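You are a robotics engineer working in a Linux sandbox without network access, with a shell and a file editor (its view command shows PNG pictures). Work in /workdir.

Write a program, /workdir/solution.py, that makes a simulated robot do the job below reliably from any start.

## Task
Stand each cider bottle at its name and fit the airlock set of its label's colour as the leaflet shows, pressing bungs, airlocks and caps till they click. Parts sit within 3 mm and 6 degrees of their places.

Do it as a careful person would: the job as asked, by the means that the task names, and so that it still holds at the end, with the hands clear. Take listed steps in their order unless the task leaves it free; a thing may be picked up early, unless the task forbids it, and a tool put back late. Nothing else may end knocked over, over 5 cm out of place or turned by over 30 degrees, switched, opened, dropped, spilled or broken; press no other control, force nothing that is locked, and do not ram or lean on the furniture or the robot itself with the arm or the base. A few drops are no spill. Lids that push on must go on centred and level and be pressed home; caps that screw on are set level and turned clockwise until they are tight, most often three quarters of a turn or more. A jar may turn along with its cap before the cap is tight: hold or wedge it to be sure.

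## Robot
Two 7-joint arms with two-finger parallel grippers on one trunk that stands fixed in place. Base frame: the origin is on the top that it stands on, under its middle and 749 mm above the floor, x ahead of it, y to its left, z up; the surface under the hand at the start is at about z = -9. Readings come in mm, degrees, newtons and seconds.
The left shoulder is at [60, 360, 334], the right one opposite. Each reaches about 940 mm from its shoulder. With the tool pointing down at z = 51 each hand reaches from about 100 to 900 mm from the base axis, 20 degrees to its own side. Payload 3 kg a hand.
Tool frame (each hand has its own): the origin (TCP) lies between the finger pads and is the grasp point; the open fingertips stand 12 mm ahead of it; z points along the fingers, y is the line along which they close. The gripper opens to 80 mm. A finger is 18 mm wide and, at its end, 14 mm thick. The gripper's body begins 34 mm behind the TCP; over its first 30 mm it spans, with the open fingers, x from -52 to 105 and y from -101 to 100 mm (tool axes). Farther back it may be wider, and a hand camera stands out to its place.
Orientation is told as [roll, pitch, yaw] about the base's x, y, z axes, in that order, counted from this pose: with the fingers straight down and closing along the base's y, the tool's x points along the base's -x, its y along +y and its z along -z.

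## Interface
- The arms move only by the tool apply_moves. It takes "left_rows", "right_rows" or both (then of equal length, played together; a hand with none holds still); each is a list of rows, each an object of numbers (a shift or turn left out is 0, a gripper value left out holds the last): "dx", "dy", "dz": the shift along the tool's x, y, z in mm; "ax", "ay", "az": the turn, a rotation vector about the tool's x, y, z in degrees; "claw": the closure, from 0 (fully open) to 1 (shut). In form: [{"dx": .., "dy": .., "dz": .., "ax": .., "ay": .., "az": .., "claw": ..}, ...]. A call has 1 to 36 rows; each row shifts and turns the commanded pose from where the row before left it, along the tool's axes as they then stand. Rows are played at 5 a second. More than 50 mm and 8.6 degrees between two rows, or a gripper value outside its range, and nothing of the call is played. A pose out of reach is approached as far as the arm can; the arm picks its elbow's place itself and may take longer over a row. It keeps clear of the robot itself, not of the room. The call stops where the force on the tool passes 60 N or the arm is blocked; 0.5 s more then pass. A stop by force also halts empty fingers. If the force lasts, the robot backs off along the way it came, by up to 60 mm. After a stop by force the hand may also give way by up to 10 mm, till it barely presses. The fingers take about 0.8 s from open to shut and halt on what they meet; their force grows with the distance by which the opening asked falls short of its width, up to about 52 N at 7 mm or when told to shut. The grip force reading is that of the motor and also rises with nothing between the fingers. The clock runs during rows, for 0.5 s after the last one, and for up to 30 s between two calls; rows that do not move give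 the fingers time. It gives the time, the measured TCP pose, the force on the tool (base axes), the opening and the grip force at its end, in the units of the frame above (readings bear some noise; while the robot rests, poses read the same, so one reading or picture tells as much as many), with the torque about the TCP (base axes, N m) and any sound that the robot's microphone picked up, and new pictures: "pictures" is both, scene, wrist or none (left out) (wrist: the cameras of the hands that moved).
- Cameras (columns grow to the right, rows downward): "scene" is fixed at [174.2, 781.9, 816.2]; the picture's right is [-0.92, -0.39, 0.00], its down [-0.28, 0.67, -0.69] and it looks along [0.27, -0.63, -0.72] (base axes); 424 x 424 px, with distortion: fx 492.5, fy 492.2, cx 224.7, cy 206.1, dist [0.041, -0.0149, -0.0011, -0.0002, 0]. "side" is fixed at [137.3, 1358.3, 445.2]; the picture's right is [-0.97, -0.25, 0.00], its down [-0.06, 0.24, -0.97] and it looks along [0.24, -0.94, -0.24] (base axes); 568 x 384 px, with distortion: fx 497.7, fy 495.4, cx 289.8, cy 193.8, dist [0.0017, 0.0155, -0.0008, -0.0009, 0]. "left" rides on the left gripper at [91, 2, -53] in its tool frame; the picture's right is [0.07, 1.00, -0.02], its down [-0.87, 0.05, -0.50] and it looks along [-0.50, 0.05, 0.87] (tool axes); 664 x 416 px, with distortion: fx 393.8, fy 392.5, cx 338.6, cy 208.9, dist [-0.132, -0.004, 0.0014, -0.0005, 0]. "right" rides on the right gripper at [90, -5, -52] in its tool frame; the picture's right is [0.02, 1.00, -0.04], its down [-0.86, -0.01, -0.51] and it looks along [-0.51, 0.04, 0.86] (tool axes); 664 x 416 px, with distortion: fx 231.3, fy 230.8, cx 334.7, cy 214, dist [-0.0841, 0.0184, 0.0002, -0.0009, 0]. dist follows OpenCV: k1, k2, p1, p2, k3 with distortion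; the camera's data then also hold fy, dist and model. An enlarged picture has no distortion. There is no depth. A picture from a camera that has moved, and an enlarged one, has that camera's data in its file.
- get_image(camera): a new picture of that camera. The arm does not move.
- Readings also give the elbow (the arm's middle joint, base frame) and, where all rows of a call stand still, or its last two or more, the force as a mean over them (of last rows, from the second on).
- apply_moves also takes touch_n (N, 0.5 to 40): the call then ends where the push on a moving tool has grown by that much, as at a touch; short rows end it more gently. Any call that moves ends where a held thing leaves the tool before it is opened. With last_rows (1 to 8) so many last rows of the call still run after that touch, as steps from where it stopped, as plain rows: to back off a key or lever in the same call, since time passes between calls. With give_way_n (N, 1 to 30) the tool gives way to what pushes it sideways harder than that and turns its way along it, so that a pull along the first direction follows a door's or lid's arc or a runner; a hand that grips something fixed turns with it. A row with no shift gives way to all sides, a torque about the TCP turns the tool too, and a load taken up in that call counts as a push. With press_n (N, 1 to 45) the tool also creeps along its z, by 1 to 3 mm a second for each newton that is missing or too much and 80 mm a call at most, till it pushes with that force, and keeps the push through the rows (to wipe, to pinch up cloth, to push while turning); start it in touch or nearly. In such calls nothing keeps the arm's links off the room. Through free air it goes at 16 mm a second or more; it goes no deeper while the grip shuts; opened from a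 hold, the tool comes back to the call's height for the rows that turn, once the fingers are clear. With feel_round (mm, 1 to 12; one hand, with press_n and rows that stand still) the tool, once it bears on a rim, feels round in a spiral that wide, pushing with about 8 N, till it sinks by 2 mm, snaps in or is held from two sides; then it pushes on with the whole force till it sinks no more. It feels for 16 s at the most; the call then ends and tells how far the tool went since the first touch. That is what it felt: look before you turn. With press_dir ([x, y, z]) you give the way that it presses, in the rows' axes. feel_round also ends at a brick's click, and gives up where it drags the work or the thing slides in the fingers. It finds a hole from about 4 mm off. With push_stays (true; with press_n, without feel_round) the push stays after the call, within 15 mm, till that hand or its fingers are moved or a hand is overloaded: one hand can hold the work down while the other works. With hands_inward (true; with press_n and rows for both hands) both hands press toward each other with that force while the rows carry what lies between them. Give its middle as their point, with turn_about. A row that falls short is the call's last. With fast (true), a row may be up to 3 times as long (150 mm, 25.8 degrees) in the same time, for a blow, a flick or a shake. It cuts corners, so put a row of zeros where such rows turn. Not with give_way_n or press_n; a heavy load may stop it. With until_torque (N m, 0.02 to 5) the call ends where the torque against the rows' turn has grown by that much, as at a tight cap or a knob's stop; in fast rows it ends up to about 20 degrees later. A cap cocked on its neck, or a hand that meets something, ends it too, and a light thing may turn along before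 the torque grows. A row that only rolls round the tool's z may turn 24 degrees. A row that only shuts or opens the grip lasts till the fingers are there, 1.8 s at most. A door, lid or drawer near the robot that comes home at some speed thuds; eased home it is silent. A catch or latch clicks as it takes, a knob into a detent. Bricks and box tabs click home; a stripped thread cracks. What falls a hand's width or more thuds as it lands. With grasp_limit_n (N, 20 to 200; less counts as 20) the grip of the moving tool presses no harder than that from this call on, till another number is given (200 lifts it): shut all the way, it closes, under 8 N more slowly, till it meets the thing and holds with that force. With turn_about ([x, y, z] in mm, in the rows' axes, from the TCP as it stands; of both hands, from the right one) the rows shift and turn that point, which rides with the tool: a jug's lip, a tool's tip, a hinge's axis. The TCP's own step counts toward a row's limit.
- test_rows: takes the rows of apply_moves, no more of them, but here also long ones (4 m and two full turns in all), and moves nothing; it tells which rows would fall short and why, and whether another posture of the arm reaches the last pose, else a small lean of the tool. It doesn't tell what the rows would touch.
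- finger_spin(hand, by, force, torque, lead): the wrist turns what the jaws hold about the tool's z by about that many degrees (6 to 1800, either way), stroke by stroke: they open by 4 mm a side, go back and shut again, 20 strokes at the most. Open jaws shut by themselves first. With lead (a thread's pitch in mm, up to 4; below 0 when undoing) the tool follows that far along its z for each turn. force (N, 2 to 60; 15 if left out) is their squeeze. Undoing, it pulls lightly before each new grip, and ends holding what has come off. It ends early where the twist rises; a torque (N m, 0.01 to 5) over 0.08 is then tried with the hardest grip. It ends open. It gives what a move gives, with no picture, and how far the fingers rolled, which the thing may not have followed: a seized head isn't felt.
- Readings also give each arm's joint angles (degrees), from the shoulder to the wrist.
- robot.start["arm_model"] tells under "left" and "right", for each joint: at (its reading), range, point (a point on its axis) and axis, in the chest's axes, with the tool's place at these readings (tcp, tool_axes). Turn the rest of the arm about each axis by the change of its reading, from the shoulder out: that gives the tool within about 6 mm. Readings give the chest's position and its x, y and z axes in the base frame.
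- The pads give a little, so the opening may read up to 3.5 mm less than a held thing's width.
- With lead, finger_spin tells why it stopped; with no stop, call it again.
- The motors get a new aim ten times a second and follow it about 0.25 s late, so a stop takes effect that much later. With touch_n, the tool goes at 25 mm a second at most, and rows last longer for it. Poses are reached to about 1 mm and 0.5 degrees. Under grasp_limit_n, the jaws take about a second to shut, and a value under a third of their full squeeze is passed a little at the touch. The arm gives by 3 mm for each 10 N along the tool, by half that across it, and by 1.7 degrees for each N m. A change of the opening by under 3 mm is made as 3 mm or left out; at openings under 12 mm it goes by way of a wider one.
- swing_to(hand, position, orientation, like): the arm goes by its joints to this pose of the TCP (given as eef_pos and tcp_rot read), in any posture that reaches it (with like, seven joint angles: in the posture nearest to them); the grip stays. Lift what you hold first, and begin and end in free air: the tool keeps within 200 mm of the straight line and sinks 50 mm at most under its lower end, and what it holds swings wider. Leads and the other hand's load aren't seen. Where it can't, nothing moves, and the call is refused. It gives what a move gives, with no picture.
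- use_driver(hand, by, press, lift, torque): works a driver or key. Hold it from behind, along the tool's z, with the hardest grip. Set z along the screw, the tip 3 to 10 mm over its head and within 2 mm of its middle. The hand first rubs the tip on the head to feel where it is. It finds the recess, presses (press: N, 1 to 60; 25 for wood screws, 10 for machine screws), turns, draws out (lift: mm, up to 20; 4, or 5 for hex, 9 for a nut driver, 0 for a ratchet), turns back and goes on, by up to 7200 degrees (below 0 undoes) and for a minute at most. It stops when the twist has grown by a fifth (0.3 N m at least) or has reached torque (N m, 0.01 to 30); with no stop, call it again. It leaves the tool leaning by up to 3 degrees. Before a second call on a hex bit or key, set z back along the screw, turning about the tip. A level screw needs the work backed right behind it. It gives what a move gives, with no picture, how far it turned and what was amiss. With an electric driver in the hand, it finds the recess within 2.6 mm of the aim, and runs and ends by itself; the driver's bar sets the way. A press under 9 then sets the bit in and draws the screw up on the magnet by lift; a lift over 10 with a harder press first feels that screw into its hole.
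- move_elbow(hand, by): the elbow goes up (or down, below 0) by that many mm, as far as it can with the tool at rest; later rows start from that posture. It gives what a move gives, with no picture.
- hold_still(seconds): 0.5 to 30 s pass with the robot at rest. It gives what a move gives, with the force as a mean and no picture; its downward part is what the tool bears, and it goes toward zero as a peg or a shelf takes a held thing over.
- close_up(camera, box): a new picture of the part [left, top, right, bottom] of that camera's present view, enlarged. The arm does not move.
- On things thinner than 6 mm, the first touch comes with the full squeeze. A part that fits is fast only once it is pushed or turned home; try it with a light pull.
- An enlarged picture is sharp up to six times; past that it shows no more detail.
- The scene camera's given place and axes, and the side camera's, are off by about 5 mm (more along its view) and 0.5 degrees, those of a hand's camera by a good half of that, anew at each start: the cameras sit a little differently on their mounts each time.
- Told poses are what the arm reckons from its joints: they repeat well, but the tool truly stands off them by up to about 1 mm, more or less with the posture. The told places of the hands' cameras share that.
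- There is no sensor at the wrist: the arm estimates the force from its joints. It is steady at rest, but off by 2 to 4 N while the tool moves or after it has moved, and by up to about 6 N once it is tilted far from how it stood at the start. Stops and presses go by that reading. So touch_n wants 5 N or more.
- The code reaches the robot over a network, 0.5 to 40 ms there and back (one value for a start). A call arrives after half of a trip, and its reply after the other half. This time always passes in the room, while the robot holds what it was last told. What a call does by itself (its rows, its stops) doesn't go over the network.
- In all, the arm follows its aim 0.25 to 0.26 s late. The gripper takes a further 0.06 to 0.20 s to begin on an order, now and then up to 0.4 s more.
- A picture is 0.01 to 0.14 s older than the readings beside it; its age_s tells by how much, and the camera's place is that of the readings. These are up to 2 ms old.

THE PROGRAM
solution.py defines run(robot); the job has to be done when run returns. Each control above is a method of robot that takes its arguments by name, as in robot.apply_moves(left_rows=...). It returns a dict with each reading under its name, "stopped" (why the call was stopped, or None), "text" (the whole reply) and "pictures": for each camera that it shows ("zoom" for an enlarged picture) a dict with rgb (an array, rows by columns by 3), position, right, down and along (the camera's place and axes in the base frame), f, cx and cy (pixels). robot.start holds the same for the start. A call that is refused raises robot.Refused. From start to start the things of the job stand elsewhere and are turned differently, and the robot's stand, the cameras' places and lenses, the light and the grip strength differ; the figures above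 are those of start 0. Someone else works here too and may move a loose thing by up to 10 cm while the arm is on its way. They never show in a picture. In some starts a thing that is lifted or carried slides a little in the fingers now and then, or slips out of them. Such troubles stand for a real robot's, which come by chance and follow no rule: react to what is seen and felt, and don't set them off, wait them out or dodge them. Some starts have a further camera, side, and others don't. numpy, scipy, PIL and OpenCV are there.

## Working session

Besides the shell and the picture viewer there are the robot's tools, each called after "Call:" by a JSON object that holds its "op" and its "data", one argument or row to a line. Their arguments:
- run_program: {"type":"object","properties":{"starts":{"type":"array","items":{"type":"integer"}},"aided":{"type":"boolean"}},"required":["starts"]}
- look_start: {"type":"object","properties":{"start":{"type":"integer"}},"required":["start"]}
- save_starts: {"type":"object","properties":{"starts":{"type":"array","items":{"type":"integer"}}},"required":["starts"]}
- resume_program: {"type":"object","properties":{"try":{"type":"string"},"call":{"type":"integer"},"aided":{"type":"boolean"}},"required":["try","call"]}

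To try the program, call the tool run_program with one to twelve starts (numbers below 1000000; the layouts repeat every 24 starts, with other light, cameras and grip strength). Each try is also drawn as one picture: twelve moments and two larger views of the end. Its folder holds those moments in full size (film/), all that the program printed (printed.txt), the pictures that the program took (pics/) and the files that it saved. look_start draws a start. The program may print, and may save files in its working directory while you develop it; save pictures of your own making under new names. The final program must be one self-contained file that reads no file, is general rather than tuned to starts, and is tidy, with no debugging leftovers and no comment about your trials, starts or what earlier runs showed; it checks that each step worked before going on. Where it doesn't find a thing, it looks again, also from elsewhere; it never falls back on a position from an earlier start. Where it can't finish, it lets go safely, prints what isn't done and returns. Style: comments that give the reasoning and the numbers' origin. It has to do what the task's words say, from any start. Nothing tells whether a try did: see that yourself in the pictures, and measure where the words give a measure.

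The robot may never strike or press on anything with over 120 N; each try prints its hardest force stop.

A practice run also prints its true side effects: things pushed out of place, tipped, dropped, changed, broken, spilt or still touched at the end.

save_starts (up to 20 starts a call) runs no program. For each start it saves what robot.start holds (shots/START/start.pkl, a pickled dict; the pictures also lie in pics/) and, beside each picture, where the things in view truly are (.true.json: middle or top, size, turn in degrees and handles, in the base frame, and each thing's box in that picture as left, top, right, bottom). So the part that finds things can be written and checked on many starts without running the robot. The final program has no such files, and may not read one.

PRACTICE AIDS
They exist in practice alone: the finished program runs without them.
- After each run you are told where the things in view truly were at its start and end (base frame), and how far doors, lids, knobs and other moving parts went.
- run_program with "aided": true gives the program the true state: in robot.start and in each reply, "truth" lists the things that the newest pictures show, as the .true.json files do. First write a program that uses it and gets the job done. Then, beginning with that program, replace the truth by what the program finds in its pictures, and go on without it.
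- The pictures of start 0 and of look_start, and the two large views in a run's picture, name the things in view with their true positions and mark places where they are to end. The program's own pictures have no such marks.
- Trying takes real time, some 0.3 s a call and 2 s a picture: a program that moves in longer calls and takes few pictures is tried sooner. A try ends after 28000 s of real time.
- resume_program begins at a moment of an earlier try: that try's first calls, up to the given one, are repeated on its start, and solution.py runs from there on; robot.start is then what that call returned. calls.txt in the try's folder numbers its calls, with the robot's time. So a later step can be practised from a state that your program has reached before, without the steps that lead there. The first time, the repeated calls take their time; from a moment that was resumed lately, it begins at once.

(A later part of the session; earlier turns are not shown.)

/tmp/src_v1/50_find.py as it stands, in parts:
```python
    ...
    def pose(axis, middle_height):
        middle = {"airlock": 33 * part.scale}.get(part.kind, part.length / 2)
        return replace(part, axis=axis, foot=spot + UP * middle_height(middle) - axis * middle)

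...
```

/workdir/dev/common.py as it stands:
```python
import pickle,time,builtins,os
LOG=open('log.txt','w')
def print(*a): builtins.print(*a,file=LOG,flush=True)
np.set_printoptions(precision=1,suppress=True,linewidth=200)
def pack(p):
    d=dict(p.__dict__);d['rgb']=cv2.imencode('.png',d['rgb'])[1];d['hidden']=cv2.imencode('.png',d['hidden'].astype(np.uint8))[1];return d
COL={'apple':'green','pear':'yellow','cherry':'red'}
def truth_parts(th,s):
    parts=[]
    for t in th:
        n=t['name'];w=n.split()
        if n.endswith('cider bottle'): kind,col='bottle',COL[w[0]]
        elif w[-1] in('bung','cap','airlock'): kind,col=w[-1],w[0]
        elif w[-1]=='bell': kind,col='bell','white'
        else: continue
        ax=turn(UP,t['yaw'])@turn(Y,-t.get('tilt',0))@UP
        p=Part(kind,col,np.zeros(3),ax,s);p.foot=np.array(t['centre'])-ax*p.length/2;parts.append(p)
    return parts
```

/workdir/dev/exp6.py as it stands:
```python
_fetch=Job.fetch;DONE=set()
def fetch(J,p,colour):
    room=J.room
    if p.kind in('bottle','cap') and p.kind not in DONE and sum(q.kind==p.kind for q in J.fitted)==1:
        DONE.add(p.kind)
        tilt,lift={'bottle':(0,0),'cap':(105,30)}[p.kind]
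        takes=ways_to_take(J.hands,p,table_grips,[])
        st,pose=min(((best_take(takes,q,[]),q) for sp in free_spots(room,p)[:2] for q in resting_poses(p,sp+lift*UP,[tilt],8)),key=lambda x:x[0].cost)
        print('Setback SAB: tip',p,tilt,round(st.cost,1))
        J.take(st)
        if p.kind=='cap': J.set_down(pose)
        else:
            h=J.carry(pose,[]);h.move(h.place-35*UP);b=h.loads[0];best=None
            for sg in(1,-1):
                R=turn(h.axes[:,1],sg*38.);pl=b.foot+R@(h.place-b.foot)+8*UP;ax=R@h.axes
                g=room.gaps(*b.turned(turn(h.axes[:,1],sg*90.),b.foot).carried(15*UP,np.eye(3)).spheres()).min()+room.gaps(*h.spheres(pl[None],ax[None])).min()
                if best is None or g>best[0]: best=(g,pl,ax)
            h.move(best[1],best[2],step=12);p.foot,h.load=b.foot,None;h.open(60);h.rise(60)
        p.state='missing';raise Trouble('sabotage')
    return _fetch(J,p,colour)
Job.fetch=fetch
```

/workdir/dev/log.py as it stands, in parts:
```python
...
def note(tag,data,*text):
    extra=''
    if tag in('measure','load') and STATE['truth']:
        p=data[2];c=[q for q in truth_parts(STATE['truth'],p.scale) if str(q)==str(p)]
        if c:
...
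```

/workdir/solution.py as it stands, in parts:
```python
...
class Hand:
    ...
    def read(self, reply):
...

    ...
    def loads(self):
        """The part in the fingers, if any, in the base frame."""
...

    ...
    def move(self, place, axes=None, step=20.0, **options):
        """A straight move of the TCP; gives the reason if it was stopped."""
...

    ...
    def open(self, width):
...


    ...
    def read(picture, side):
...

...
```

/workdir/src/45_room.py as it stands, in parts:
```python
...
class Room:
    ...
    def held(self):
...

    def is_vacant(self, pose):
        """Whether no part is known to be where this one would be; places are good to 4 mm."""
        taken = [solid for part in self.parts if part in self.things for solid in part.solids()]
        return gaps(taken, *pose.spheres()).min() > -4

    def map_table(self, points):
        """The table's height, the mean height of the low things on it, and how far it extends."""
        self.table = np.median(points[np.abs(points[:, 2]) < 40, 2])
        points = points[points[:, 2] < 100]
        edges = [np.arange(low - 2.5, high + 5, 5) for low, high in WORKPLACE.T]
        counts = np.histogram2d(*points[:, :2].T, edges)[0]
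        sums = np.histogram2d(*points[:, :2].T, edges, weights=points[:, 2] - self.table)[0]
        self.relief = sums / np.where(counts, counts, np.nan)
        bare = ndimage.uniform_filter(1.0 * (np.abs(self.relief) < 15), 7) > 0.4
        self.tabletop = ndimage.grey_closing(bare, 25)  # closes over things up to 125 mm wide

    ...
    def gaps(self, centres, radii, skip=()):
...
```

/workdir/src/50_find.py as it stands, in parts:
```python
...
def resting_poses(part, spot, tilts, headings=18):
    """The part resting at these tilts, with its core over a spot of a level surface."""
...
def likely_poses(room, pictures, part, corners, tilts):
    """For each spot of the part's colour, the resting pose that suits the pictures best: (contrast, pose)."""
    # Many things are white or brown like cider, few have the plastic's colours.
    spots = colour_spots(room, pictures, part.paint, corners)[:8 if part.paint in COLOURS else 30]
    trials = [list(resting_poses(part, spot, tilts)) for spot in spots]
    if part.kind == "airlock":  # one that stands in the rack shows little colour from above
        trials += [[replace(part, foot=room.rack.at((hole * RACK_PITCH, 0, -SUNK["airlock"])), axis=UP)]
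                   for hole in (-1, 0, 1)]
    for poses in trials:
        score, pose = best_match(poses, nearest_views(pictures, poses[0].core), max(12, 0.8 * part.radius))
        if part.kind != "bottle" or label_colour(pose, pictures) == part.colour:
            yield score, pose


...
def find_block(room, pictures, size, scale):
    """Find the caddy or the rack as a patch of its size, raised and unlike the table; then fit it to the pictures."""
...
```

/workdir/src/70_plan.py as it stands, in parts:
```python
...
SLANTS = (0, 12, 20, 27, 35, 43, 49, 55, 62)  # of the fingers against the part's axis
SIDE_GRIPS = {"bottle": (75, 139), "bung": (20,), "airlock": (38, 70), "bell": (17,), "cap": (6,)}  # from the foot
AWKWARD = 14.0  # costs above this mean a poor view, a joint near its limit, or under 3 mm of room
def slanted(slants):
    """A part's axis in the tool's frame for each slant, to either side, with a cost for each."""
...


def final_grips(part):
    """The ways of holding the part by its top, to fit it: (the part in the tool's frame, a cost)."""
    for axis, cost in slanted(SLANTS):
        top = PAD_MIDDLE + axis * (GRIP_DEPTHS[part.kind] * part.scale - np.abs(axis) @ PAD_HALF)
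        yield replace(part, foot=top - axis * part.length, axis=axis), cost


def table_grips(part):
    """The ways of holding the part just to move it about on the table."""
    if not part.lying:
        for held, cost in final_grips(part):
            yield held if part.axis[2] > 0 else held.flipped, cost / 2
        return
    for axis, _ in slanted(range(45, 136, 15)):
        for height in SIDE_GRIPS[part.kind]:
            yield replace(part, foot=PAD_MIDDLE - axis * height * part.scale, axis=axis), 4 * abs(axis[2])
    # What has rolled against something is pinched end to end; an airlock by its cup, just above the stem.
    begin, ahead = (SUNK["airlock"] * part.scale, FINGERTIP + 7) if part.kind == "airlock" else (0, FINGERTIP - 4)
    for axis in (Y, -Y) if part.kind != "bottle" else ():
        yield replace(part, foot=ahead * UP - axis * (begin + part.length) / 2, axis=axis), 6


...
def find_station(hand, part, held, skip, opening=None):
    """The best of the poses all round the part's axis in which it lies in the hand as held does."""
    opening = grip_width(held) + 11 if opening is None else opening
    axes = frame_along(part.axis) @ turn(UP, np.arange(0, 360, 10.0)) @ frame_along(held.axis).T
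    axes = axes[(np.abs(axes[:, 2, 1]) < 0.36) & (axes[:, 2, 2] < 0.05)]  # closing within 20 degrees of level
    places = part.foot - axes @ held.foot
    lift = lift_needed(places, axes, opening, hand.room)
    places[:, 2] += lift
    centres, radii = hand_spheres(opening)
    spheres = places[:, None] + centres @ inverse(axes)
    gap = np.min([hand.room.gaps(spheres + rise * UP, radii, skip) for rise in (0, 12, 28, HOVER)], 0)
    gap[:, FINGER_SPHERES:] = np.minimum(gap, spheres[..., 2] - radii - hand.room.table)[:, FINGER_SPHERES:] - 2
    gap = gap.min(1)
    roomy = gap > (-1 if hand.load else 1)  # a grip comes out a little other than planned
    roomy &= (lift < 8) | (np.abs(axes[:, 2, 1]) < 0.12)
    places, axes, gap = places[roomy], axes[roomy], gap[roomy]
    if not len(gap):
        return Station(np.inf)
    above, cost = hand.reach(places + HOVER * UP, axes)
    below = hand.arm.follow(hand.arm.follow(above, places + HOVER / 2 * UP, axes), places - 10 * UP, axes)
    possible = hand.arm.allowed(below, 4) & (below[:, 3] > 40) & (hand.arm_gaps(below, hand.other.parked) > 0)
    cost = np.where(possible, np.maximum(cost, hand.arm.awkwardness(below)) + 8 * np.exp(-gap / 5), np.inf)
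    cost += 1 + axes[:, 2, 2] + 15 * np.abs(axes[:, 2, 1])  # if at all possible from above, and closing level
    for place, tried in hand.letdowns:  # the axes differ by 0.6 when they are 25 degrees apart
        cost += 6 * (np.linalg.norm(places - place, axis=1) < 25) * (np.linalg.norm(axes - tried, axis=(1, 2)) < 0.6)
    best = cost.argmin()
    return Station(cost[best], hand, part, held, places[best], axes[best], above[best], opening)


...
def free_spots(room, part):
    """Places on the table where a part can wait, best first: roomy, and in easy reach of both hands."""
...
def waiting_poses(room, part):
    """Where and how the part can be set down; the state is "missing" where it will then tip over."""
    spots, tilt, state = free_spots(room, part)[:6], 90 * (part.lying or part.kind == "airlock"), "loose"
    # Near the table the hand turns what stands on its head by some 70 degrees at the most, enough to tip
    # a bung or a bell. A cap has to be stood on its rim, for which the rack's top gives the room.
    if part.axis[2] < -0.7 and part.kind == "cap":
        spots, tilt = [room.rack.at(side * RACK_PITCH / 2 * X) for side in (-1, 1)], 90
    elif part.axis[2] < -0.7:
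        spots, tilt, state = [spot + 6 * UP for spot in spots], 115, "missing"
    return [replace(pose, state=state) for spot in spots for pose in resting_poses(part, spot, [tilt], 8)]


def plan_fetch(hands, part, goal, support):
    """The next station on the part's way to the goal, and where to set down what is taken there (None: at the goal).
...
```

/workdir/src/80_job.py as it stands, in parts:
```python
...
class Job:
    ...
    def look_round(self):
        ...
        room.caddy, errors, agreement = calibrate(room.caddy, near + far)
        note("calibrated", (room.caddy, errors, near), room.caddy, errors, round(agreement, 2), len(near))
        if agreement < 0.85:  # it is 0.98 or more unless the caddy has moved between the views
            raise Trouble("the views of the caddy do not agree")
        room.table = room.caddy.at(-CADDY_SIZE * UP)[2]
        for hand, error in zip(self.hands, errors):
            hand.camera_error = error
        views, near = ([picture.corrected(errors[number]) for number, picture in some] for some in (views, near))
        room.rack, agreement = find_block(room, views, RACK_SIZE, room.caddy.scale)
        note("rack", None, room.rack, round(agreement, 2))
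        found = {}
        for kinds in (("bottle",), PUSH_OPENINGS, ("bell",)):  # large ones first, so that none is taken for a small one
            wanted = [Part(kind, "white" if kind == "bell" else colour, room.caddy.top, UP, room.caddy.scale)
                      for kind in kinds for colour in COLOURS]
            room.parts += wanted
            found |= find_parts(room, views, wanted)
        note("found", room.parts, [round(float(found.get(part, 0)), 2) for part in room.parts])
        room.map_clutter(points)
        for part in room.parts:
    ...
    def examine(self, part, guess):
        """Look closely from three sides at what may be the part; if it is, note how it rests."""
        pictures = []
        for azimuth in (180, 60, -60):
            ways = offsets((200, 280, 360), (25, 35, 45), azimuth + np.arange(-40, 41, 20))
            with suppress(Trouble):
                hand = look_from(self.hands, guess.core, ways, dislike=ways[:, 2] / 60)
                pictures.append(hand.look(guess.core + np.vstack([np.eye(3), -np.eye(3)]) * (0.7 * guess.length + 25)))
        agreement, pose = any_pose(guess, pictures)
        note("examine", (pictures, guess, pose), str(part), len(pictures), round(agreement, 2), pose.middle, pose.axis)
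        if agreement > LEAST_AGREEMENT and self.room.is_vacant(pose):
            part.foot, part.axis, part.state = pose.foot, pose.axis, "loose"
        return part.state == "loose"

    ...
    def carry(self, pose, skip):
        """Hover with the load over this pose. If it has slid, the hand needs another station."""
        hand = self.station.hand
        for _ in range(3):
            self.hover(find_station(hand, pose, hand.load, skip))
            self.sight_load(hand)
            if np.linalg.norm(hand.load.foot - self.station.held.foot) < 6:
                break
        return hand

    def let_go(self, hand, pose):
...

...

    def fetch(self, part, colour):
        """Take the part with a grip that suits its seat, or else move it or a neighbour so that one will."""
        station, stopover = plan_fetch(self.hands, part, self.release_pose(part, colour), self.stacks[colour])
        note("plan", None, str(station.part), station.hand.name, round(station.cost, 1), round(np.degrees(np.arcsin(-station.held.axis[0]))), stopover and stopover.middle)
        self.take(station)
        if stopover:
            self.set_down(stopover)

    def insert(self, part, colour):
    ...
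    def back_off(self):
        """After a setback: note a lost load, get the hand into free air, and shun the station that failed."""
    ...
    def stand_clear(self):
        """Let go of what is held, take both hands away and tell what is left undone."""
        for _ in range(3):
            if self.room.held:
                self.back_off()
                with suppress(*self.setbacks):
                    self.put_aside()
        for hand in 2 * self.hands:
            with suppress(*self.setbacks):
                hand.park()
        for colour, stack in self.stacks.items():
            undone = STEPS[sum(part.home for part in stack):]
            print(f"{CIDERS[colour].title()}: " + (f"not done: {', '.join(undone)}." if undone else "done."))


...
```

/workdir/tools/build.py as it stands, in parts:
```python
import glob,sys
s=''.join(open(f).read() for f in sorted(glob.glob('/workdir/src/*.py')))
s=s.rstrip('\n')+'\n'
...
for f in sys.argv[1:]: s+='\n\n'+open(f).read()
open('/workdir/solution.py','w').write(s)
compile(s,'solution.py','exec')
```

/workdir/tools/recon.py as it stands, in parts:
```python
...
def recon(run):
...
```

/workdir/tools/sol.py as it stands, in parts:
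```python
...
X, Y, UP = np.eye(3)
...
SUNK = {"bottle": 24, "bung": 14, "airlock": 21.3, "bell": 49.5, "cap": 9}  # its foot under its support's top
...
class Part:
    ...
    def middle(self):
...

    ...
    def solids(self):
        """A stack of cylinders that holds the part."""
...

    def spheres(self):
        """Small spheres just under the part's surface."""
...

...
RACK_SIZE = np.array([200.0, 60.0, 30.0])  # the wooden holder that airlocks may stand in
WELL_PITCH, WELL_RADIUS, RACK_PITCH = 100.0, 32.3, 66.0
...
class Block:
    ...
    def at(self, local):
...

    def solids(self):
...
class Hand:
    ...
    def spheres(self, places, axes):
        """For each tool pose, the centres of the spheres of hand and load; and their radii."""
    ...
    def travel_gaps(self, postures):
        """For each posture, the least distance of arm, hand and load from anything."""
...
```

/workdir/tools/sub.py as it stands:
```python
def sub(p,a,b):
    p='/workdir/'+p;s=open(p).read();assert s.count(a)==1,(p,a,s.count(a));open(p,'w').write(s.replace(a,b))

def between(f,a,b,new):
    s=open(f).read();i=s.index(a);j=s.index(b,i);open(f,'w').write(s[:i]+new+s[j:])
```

View /workdir/view/a.png

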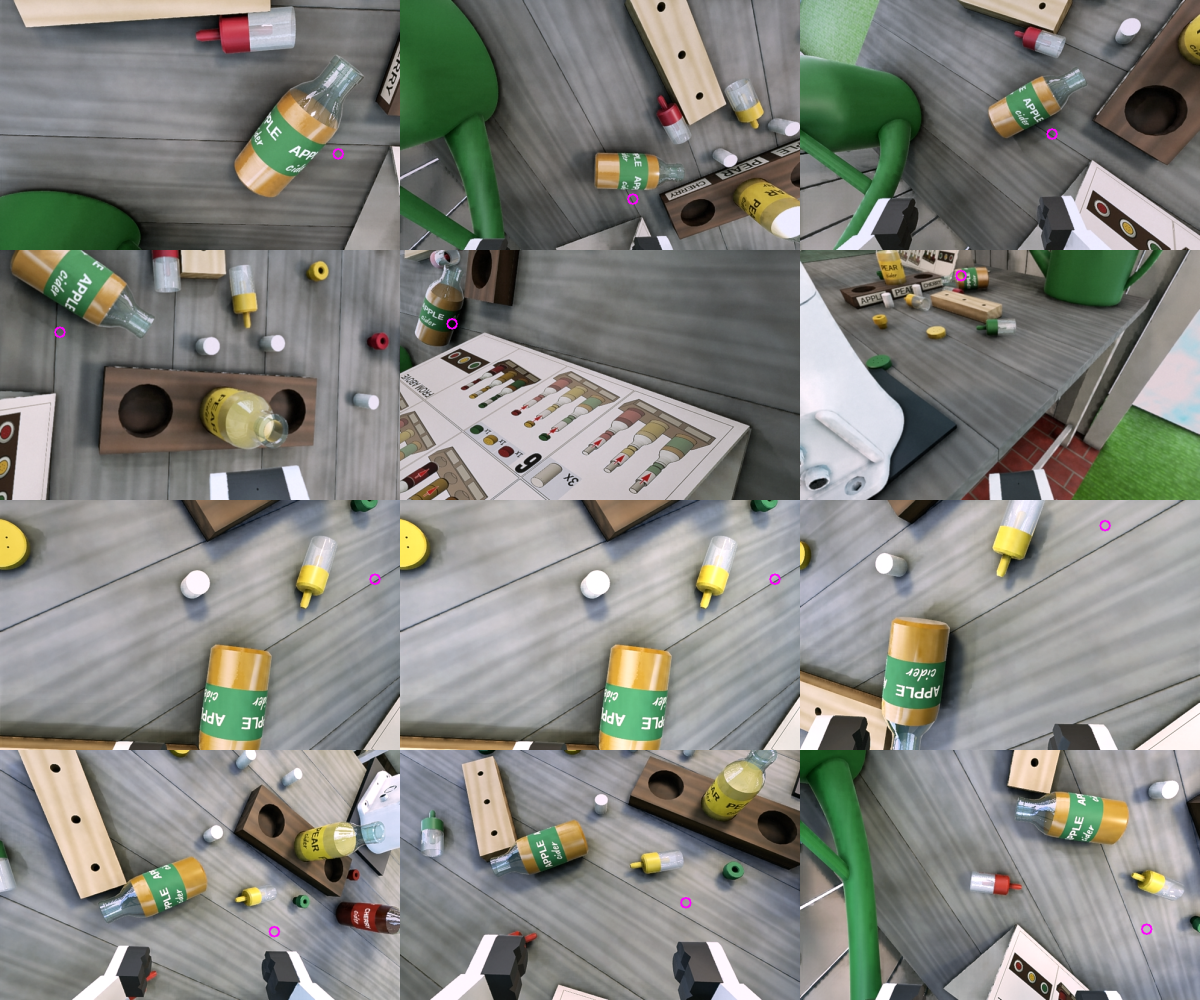

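```bash
cd /workdir && python3 - <<'E'
import sys;sys.path.insert(0,'tools')
from sub import sub,between
f='src/45_room.py'
between(f,'    def is_vacant(','    def map_table','''    def in_place_of(self, pose):
        """The parts that are thought to be where this one would be; places are good to 4 mm."""
        return [part for part in self.parts if part in self.things and gaps(part.solids(), *pose.spheres()).min() < -4]

    def is_vacant(self, pose):
        """Whether a part can be there. A bottle that falls over shoves the small parts out of its way."""
        return all(pose.kind == "bottle" != part.kind and part.state == "loose" for part in self.in_place_of(pose))

    def on_rack(self, holes, depth=0.0):
        return [self.rack.at((hole * RACK_PITCH, 0, -depth)) for hole in holes if self.rack]

''')
sub('src/50_find.py','''        trials += [[replace(part, foot=room.rack.at((hole * RACK_PITCH, 0, -SUNK["airlock"])), axis=UP)]
                   for hole in (-1, 0, 1)]
''','''        trials += [[replace(part, foot=foot, axis=UP)] for foot in room.on_rack((-1, 0, 1), SUNK["airlock"])]
''')
f='src/70_plan.py'
sub(f,'[room.rack.at(side * RACK_PITCH / 2 * X) for side in (-1, 1)], 90','room.on_rack((-0.5, 0.5)), 90')
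sub(f,'''    spots, tilt, state = free_spots(room, part)[:6], 90 * (part.lying or part.kind == "airlock"), "loose"
''','''    spots, state = free_spots(room, part)[:6], "loose"
    tilt = {"bottle": 0, "airlock": 90}.get(part.kind, 90 * part.lying)
''')
sub(f,'SIDE_GRIPS = {"bottle": (75, 139), ','SIDE_GRIPS = {"bottle": (82,), ')
sub(f,'''        yield replace(part, foot=top - axis * part.length, axis=axis), cost


def table_grips''','''        # A bottle that is lifted off its side by the neck twists in the fingers, so that is the last resort.
        unsure = part.kind == "bottle" and part.lying
        yield replace(part, foot=top - axis * part.length, axis=axis), cost + AWKWARD * unsure


def table_grips''')
sub(f,'''    for axis, _ in slanted(range(45, 136, 15)):
''','''    for axis, _ in slanted([90] if part.kind == "bottle" else range(45, 136, 15)):  # a bottle just fits in the hand
''')
sub(f,'''    cost = np.where(possible, np.maximum(cost,''','''    if hand.load:
        possible &= hand.travel_gaps(above) > -5
    cost = np.where(possible, np.maximum(cost,''')
f='src/80_job.py'
sub(f,'''        room.rack, agreement = find_block(room, views, RACK_SIZE, room.caddy.scale)
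''','''        rack, agreement = find_block(room, views, RACK_SIZE, room.caddy.scale)
        room.rack = rack if agreement > 0.55 else None
''')
sub(f,'''            part.foot, part.axis, part.state = pose.foot, pose.axis, "loose"
        return part.state == "loose"''','''            for shoved in self.room.in_place_of(pose):
                shoved.state = "missing"
            part.foot, part.axis, part.state = pose.foot, pose.axis, "loose"
        return part.state == "loose"''')
E
python3 tools/build.py; cat > /tmp/t13.py <<'E'
import sys;sys.path.insert(0,'tools')
from recon import *
rng=np.random.default_rng(0)
for run in('031_start7','031_start5','031_start20'):
  room,L,R,views,N=recon(run);p=room.parts[0];goal=replace(p,foot=room.caddy.at((0,0,-24)),axis=UP);f0=p.foot.copy();n=0
  while n<6:
    sp=f0+np.append(rng.normal(0,70,2),0);q=list(resting_poses(p,sp,[90],18))[rng.integers(18)]
    if room.gaps(*q.spheres(),[p]).min()<0: continue
    n+=1;p.foot,p.axis=q.foot,q.axis;t=time.time()
    try: st,so=plan_fetch((L,R),p,goal,[]);print(p.middle.round(),p.axis,st.part,st.hand.name,round(st.cost,1),st.held.axis,so and so.middle.round(),round(time.time()-t))
    except Trouble as e: print(p.middle.round(),p.axis,'INF',room.gaps(*q.spheres(),[p]).min().round())
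E
python3 /tmp/t13.py
```

```text
[351. 517.  22.] [-0.17  0.98  0.  ] green bottle left 6.1 [ 1.  0. -0.] [280. 360.  63.] 2
[372. 471.  22.] [1. 0. 0.] yellow bottle right 2.1 [-0.34  0.   -0.94] [320. 240.  63.] 2
[389. 593.  22.] [ 0.94 -0.34  0.  ] green bottle left 5.8 [ 1.  0. -0.] [320. 240.  63.] 1
[293. 401.  22.] [-0.17 -0.98  0.  ] yellow bottle left 1.8 [-0.21  0.   -0.98] [ 600. -120.   63.] 2
[288. 523.  22.] [-0.77  0.64  0.  ] green bottle left 14.2 [ 1.  0. -0.] [320. 240.  63.] 1
[340. 405.  22.] [ 0.5  -0.87  0.  ] yellow bottle left 1.8 [-0.21  0.   -0.98] [ 600. -120.   63.] 1
[363. 543.  22.] [-1.  0.  0.] green bottle left 4.9 [ 1.  0. -0.] [400.   0.  65.] 1
[364. 566.  22.] [1. 0. 0.] green bottle left 5.4 [ 1.  0. -0.] [400.   0.  65.] 1
[369. 516.  22.] [-0.5  -0.87  0.  ] green bottle left 5.3 [ 1.  0. -0.] [400.   0.  65.] 1
[364. 399.  22.] [ 0.17 -0.98  0.  ] red bottle left 1.4 [ 0.21  0.   -0.98] [400.   0.  65.] 1
[340. 479.  22.] [ 0.94 -0.34  0.  ] green bottle left 7.5 [ 1.  0. -0.] [400.   0.  65.] 1
[293. 438.  22.] [ 0.5  -0.87  0.  ] yellow bottle right 4.6 [-0.68  0.   -0.73] [400.   0.  65.] 1
[444. 478.  29.] [-0.5  -0.87  0.  ] green bottle left 5.4 [ 1.  0. -0.] [440. 400.  71.] 2
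[510. 474.  29.] [-0.5  -0.87  0.  ] green bottle left 5.7 [ 1.  0. -0.] [ 560. -200.   71.] 1
[520. 480.  29.] [-0.17 -0.98  0.  ] green bottle left 7.6 [ 1.  0. -0.] [ 560. -200.   71.] 1
[484. 528.  29.] [-0.77  0.64  0.  ] green bottle left 4.6 [ 1.  0. -0.] [ 560. -200.   71.] 1
[468. 342.  29.] [1. 0. 0.] green bottle left 2.9 [ 1.  0. -0.] [440. 400.  71.] 2
[527. 535.  29.] [-0.94  0.34  0.  ] green bottle left 4.3 [ 1.  0. -0.] [ 560. -200.   71.] 1
```

```bash
cd /workdir && python3 - <<'E'
import sys;sys.path.insert(0,'tools')
from sub import sub,between
f='src/80_job.py'
between(f,'        for _ in range(3):\n            if self.room.held:','        for hand in 2 * self.hands','''        for way in 3 * [self.put_aside] + [self.put_below]:
            if self.room.held:
                self.back_off()
            if self.room.held:
                with suppress(*self.setbacks):
                    way()
''')
sub(f,'''    def fetch(self, part, colour):''','''    def put_below(self):
        """The last resort: lower what is held until it touches something, and leave it there."""
        hand = self.station.hand
        hand.move(np.append(hand.place[:2], self.room.table), step=5, touch_n=6)
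        self.let_go(hand, replace(hand.loads[0], state="loose"))

    def fetch(self, part, colour):''')
E
cat > tools/final.py <<'E'
import glob,re,ast,sys
s=''.join(open(f).read() for f in sorted(glob.glob('/workdir/src/*.py')))
s=''.join(l for l in s.splitlines(True) if not l.strip().startswith('note('))
s=re.sub(r'\n+(# -{20,}\n# [^\n]*\n# -{20,})',r'\n\n\n\1',s);s=re.sub(r'\n{4,}','\n\n\n',s).rstrip('\n')+'\n'
open('/workdir/solution.py','w').write(s)
t=ast.parse(s)
for i,l in enumerate(s.splitlines(),1):
    if len(l)>120: print('long',i,len(l),l.strip()[:60])
for f in ast.walk(t):
    if isinstance(f,ast.FunctionDef):
        st={n.id for n in ast.walk(f) if isinstance(n,ast.Name) and isinstance(n.ctx,ast.Store)}|{a.arg for a in f.args.args}
        ld={n.id for n in ast.walk(f) if isinstance(n,ast.Name) and isinstance(n.ctx,ast.Load)}
        if st-ld-{'_','self'}: print('unused in',f.name,st-ld-{'_','self'})
for w in set(re.findall(r'(?:def|class) (\w+)',s)+re.findall(r'\b[A-Z_]{3,}\b',s)):
    if len(re.findall(r'\b'+w+r'\b',s))<2 and not w.startswith('__'): print('once',w)
print(len(s.splitlines()),'lines')
E
python3 tools/final.py; python3 tools/build.py dev/common.py dev/log.py dev/exp6.py
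```

```text
long 980 121 fits = [fit_part(pose, pictures, 3 * np.eye(3), 10 * frame_a
long 1239 121 room = np.minimum(self.room.gaps(spheres, radii + 80) + 80, 
once BORDER_REPLICATE
once INTER_LINEAR
once TERM_CRITERIA_COUNT
once TCP
once FONT_HERSHEY_DUPLEX
once STEREO_SGBM_MODE_HH
once INTER_AREA
once run
once at_height
once TM_CCORR
2079 lines
```

Call:
{"op": "run_program", "data": {
  "starts": [2,5,7,22,16,19],
  "aided": true
}}

```text
start 2: the program ran to its end; ended at 1338 s after 1106 calls; force stops 0; side effects: none; picture: runs/032_start2/film.png
truly, at the start (base frame, mm): bottle caddy middle [196.0, 151.0, 14.0], turned -174.0 degrees; apple cider bottle middle [227.0, 301.0, 72.0], turned 97.0 degrees; airlock bell middle [550.0, 267.0, 15.0], turned -164.0 degrees; pear cider bottle middle [350.0, 423.0, 72.0], turned -104.0 degrees; airlock bell middle [389.0, 35.0, 15.0], turned -81.0 degrees; cherry cider bottle middle [400.0, 211.0, 72.0], turned -99.0 degrees; airlock bell middle [567.0, -93.0, 15.0], turned -81.0 degrees; green bung middle [364.0, -121.0, 11.0], turned -56.0 degrees; green airlock middle [325.0, -430.0, 15.0], turned 24.0 degrees; green airlock cap middle [300.0, -200.0, 5.0], turned 103.0 degrees; yellow bung middle [242.0, -127.0, 11.0], turned 115.0 degrees; yellow airlock middle [443.0, -67.0, 15.0], turned -22.0 degrees; yellow airlock cap middle [236.0, -309.0, 5.0], turned -95.0 degrees; red bung middle [221.0, -197.0, 11.0], turned -107.0 degrees; red airlock middle [370.0, -235.0, 15.0], turned 36.0 degrees; red airlock cap middle [91.0, -228.0, 5.0], turned -160.0 degrees
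truly, at the end (base frame, mm): bottle caddy middle [197.0, 152.0, 14.0], turned -174.0 degrees; apple cider bottle middle [294.0, 161.0, 80.0], turned 5.0 degrees; airlock bell middle [198.0, 151.0, 194.0], turned -73.0 degrees; pear cider bottle middle [198.0, 152.0, 80.0], turned -45.0 degrees; airlock bell middle [101.0, 142.0, 194.0], turned -71.0 degrees; cherry cider bottle middle [101.0, 143.0, 80.0], turned -60.0 degrees; airlock bell middle [294.0, 163.0, 194.0], turned 7.0 degrees; green bung middle [294.0, 161.0, 152.0], turned 4.0 degrees; green airlock middle [294.0, 161.0, 184.0], turned 62.0 degrees; green airlock cap middle [294.0, 161.0, 222.0], turned 67.0 degrees; yellow bung middle [198.0, 152.0, 152.0], turned 52.0 degrees; yellow airlock middle [198.0, 152.0, 184.0], turned -39.0 degrees; yellow airlock cap middle [198.0, 152.0, 222.0], turned -176.0 degrees; red bung middle [101.0, 143.0, 152.0], turned -36.0 degrees; red airlock middle [101.0, 143.0, 184.0], turned -96.0 degrees; red airlock cap middle [101.0, 143.0, 222.0], turned 90.0 degrees

start 5: the program ran to its end; ended at 1792 s after 1451 calls; force stops 0; side effects: none; picture: runs/032_start5/film.png
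truly, at the start (base frame, mm): bottle caddy middle [254.0, 175.0, 8.0], turned -7.0 degrees; apple cider bottle middle [355.0, 469.0, 66.0], turned -44.0 degrees; airlock bell middle [381.0, -121.0, 9.0], turned -6.0 degrees; pear cider bottle middle [236.0, 421.0, 66.0], turned -27.0 degrees; airlock bell middle [469.0, 40.0, 9.0], turned -84.0 degrees; cherry cider bottle middle [438.0, 365.0, 66.0], turned 164.0 degrees; airlock bell middle [408.0, -166.0, 9.0], turned -78.0 degrees; green bung middle [170.0, -238.0, 5.0], turned 2.0 degrees; green airlock middle [480.0, -379.0, 9.0], turned -155.0 degrees; green airlock cap middle [249.0, -221.0, -2.0], turned 44.0 degrees; yellow bung middle [268.0, 0.0, 5.0], turned -176.0 degrees; yellow airlock middle [543.0, -90.0, 41.0], turned -163.0 degrees; yellow airlock cap middle [357.0, -433.0, -2.0], turned -126.0 degrees; red bung middle [415.0, 275.0, 5.0], turned -50.0 degrees; red airlock middle [374.0, -261.0, 9.0], turned -93.0 degrees; red airlock cap middle [66.0, -220.0, -2.0], turned 124.0 degrees
truly, at the end (base frame, mm): bottle caddy middle [255.0, 175.0, 8.0], turned -7.0 degrees; apple cider bottle middle [158.0, 188.0, 73.0], turned 168.0 degrees; airlock bell middle [158.0, 190.0, 188.0], turned -13.0 degrees; pear cider bottle middle [254.0, 175.0, 73.0], turned 33.0 degrees; airlock bell middle [353.0, 166.0, 188.0], turned -105.0 degrees; cherry cider bottle middle [352.0, 165.0, 73.0], turned -37.0 degrees; airlock bell middle [254.0, 175.0, 188.0], turned 62.0 degrees; green bung middle [158.0, 188.0, 146.0], turned -51.0 degrees; green airlock middle [158.0, 188.0, 178.0], turned -114.0 degrees; green airlock cap middle [158.0, 188.0, 216.0], turned -43.0 degrees; yellow bung middle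 [254.0, 175.0, 146.0], turned -122.0 degrees; yellow airlock middle [254.0, 175.0, 178.0], turned -22.0 degrees; yellow airlock cap middle [254.0, 175.0, 216.0], turned -106.0 degrees; red bung middle [352.0, 165.0, 146.0], turned 88.0 degrees; red airlock middle [352.0, 165.0, 178.0], turned 0.0 degrees; red airlock cap middle [352.0, 165.0, 216.0], turned 64.0 degrees

start 7: the program ran to its end; ended at 1103 s after 919 calls; force stops 0; side effects: none; picture: runs/032_start7/film.png
truly, at the start (base frame, mm): bottle caddy middle [394.0, 66.0, 9.0], turned -4.0 degrees; apple cider bottle middle [347.0, 509.0, 63.0], turned -34.0 degrees; airlock bell middle [316.0, -18.0, 10.0], turned 98.0 degrees; pear cider bottle middle [420.0, 384.0, 63.0], turned 37.0 degrees; airlock bell middle [409.0, -13.0, 10.0], turned 18.0 degrees; cherry cider bottle middle [149.0, 261.0, 63.0], turned 4.0 degrees; airlock bell middle [148.0, 68.0, 10.0], turned -132.0 degrees; green bung middle [442.0, 256.0, 6.0], turned 98.0 degrees; green airlock middle [375.0, -331.0, 9.0], turned -46.0 degrees; green airlock cap middle [163.0, -256.0, -1.0], turned -173.0 degrees; yellow bung middle [240.0, -122.0, 6.0], turned 90.0 degrees; yellow airlock middle [358.0, -77.0, 9.0], turned -82.0 degrees; yellow airlock cap middle [294.0, -240.0, -1.0], turned 21.0 degrees; red bung middle [122.0, -25.0, 6.0], turned -43.0 degrees; red airlock middle [507.0, -108.0, 9.0], turned 95.0 degrees; red airlock cap middle [102.0, -195.0, -1.0], turned -170.0 degrees
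truly, at the end (base frame, mm): bottle caddy middle [394.0, 66.0, 9.0], turned -4.0 degrees; apple cider bottle middle [303.0, 73.0, 71.0], turned -159.0 degrees; airlock bell middle [301.0, 73.0, 179.0], turned 57.0 degrees; pear cider bottle middle [394.0, 66.0, 71.0], turned 97.0 degrees; airlock bell middle [395.0, 66.0, 179.0], turned 69.0 degrees; cherry cider bottle middle [487.0, 60.0, 71.0], turned -7.0 degrees; airlock bell middle [488.0, 62.0, 179.0], turned 27.0 degrees; green bung middle [303.0, 73.0, 140.0], turned -42.0 degrees; green airlock middle [303.0, 73.0, 170.0], turned 30.0 degrees; green airlock cap middle [303.0, 73.0, 206.0], turned 97.0 degrees; yellow bung middle [394.0, 66.0, 140.0], turned -178.0 degrees; yellow airlock middle [394.0, 66.0, 170.0], turned -20.0 degrees; yellow airlock cap middle [394.0, 66.0, 206.0], turned 21.0 degrees; red bung middle [487.0, 60.0, 140.0], turned -31.0 degrees; red airlock middle [487.0, 60.0, 170.0], turned -156.0 degrees; red airlock cap middle [487.0, 60.0, 206.0], turned 149.0 degrees

start 22: the program ran to its end; ended at 1302 s after 1070 calls; force stops 0; side effects: none; picture: runs/032_start22/film.png
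truly, at the start (base frame, mm): bottle caddy middle [271.0, 147.0, 6.0], turned -86.0 degrees; apple cider bottle middle [409.0, 420.0, 63.0], turned -39.0 degrees; airlock bell middle [363.0, -30.0, 7.0], turned 19.0 degrees; pear cider bottle middle [438.0, 251.0, 63.0], turned -100.0 degrees; airlock bell middle [159.0, 58.0, 7.0], turned -46.0 degrees; cherry cider bottle middle [318.0, 363.0, 63.0], turned -89.0 degrees; airlock bell middle [205.0, -45.0, 7.0], turned 53.0 degrees; green bung middle [365.0, 208.0, 3.0], turned 143.0 degrees; green airlock middle [550.0, -247.0, 7.0], turned -136.0 degrees; green airlock cap middle [352.0, -301.0, -3.0], turned -165.0 degrees; yellow bung middle [148.0, -145.0, 3.0], turned -119.0 degrees; yellow airlock middle [413.0, 97.0, 7.0], turned -51.0 degrees; yellow airlock cap middle [265.0, -151.0, -3.0], turned 37.0 degrees; red bung middle [231.0, 326.0, 3.0], turned -84.0 degrees; red airlock middle [521.0, -35.0, 7.0], turned 86.0 degrees; red airlock cap middle [284.0, -302.0, -3.0], turned 27.0 degrees
truly, at the end (base frame, mm): bottle caddy middle [271.0, 148.0, 6.0], turned -86.0 degrees; apple cider bottle middle [265.0, 243.0, 70.0], turned 40.0 degrees; airlock bell middle [272.0, 148.0, 182.0], turned -69.0 degrees; pear cider bottle middle [271.0, 149.0, 70.0], turned -179.0 degrees; airlock bell middle [159.0, 58.0, 7.0], turned -46.0 degrees; cherry cider bottle middle [279.0, 53.0, 70.0], turned -18.0 degrees; airlock bell middle [278.0, 52.0, 182.0], turned 40.0 degrees; green bung middle [356.0, 223.0, 3.0], turned 164.0 degrees; green airlock middle [550.0, -247.0, 7.0], turned -136.0 degrees; green airlock cap middle [352.0, -301.0, -3.0], turned -165.0 degrees; yellow bung middle [271.0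, 149.0, 141.0], turned -115.0 degrees; yellow airlock middle [271.0, 149.0, 172.0], turned -140.0 degrees; yellow airlock cap middle [271.0, 149.0, 210.0], turned 28.0 degrees; red bung middle [279.0, 53.0, 141.0], turned 31.0 degrees; red airlock middle [279.0, 53.0, 172.0], turned -29.0 degrees; red airlock cap middle [279.0, 53.0, 210.0], turned 41.0 degrees

start 16: the program ran to its end; ended at 1320 s after 1107 calls; force stops 0; side effects: none; picture: runs/032_start16/film.png
truly, at the start (base frame, mm): bottle caddy middle [207.0, 107.0, 7.0], turned -103.0 degrees; apple cider bottle middle [338.0, 412.0, 65.0], turned -79.0 degrees; airlock bell middle [359.0, 168.0, 8.0], turned -92.0 degrees; pear cider bottle middle [506.0, 547.0, 65.0], turned -72.0 degrees; airlock bell middle [195.0, -142.0, 8.0], turned 172.0 degrees; cherry cider bottle middle [512.0, 303.0, 65.0], turned -116.0 degrees; airlock bell middle [140.0, -79.0, 8.0], turned -144.0 degrees; green bung middle [374.0, 340.0, 5.0], turned 149.0 degrees; green airlock middle [538.0, -202.0, 8.0], turned -73.0 degrees; green airlock cap middle [197.0, -248.0, -2.0], turned -131.0 degrees; yellow bung middle [313.0, 20.0, 5.0], turned -106.0 degrees; yellow airlock middle [434.0, -13.0, 8.0], turned -64.0 degrees; yellow airlock cap middle [33.0, -178.0, -2.0], turned -111.0 degrees; red bung middle [357.0, -18.0, 5.0], turned 5.0 degrees; red airlock middle [452.0, -221.0, 8.0], turned 52.0 degrees; red airlock cap middle [273.0, -198.0, -2.0], turned -129.0 degrees
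truly, at the end (base frame, mm): bottle caddy middle [207.0, 108.0, 7.0], turned -103.0 degrees; apple cider bottle middle [229.0, 203.0, 73.0], turned -64.0 degrees; airlock bell middle [187.0, 12.0, 187.0], turned -71.0 degrees; pear cider bottle middle [208.0, 108.0, 73.0], turned -133.0 degrees; airlock bell middle [207.0, 108.0, 187.0], turned 152.0 degrees; cherry cider bottle middle [185.0, 12.0, 73.0], turned 174.0 degrees; airlock bell middle [230.0, 202.0, 187.0], turned -112.0 degrees; green bung middle [229.0, 203.0, 145.0], turned -157.0 degrees; green airlock middle [229.0, 203.0, 177.0], turned 11.0 degrees; green airlock cap middle [229.0, 203.0, 216.0], turned -117.0 degrees; yellow bung middle [208.0, 108.0, 145.0], turned -103.0 degrees; yellow airlock middle [208.0, 108.0, 177.0], turned 20.0 degrees; yellow airlock cap middle [208.0, 108.0, 216.0], turned 149.0 degrees; red bung middle [185.0, 12.0, 145.0], turned 24.0 degrees; red airlock middle [185.0, 12.0, 177.0], turned -60.0 degrees; red airlock cap middle [185.0, 12.0, 216.0], turned 112.0 degrees

start 19: the program ran to its end; ended at 1302 s after 1089 calls; force stops 0; side effects: none; picture: runs/032_start19/film.png
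truly, at the start (base frame, mm): bottle caddy middle [222.0, 122.0, 9.0], turned 76.0 degrees; apple cider bottle middle [246.0, 387.0, 68.0], turned -155.0 degrees; airlock bell middle [123.0, -174.0, 10.0], turned 176.0 degrees; pear cider bottle middle [401.0, 306.0, 68.0], turned 170.0 degrees; airlock bell middle [436.0, 363.0, 10.0], turned 67.0 degrees; cherry cider bottle middle [302.0, 504.0, 68.0], turned -136.0 degrees; airlock bell middle [486.0, 418.0, 10.0], turned 144.0 degrees; green bung middle [318.0, 125.0, 7.0], turned -86.0 degrees; green airlock middle [344.0, -221.0, 10.0], turned -170.0 degrees; green airlock cap middle [117.0, -242.0, 0.0], turned 64.0 degrees; yellow bung middle [109.0, -38.0, 7.0], turned 74.0 degrees; yellow airlock middle [479.0, -17.0, 43.0], turned 135.0 degrees; yellow airlock cap middle [210.0, -186.0, 0.0], turned 137.0 degrees; red bung middle [257.0, -83.0, 7.0], turned -25.0 degrees; red airlock middle [371.0, -53.0, 10.0], turned 77.0 degrees; red airlock cap middle [388.0, -285.0, 0.0], turned 129.0 degrees
truly, at the end (base frame, mm): bottle caddy middle [223.0, 123.0, 9.0], turned 76.0 degrees; apple cider bottle middle [200.0, 27.0, 75.0], turned 70.0 degrees; airlock bell middle [247.0, 217.0, 191.0], turned 139.0 degrees; pear cider bottle middle [224.0, 123.0, 75.0], turned 71.0 degrees; airlock bell middle [201.0, 26.0, 191.0], turned 8.0 degrees; cherry cider bottle middle [246.0, 218.0, 75.0], turned 164.0 degrees; airlock bell middle [225.0, 121.0, 191.0], turned 92.0 degrees; green bung middle [200.0, 27.0, 149.0], turned 123.0 degrees; green airlock middle [200.0, 27.0, 181.0], turned -40.0 degrees; green airlock cap middle [200.0, 27.0, 220.0], turned 15.0 degrees; yellow bung middle [224.0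, 123.0, 149.0], turned 124.0 degrees; yellow airlock middle [224.0, 123.0, 181.0], turned -115.0 degrees; yellow airlock cap middle [224.0, 123.0, 220.0], turned 97.0 degrees; red bung middle [246.0, 218.0, 149.0], turned -4.0 degrees; red airlock middle [246.0, 218.0, 181.0], turned -4.0 degrees; red airlock cap middle [246.0, 218.0, 220.0], turned 83.0 degrees
```

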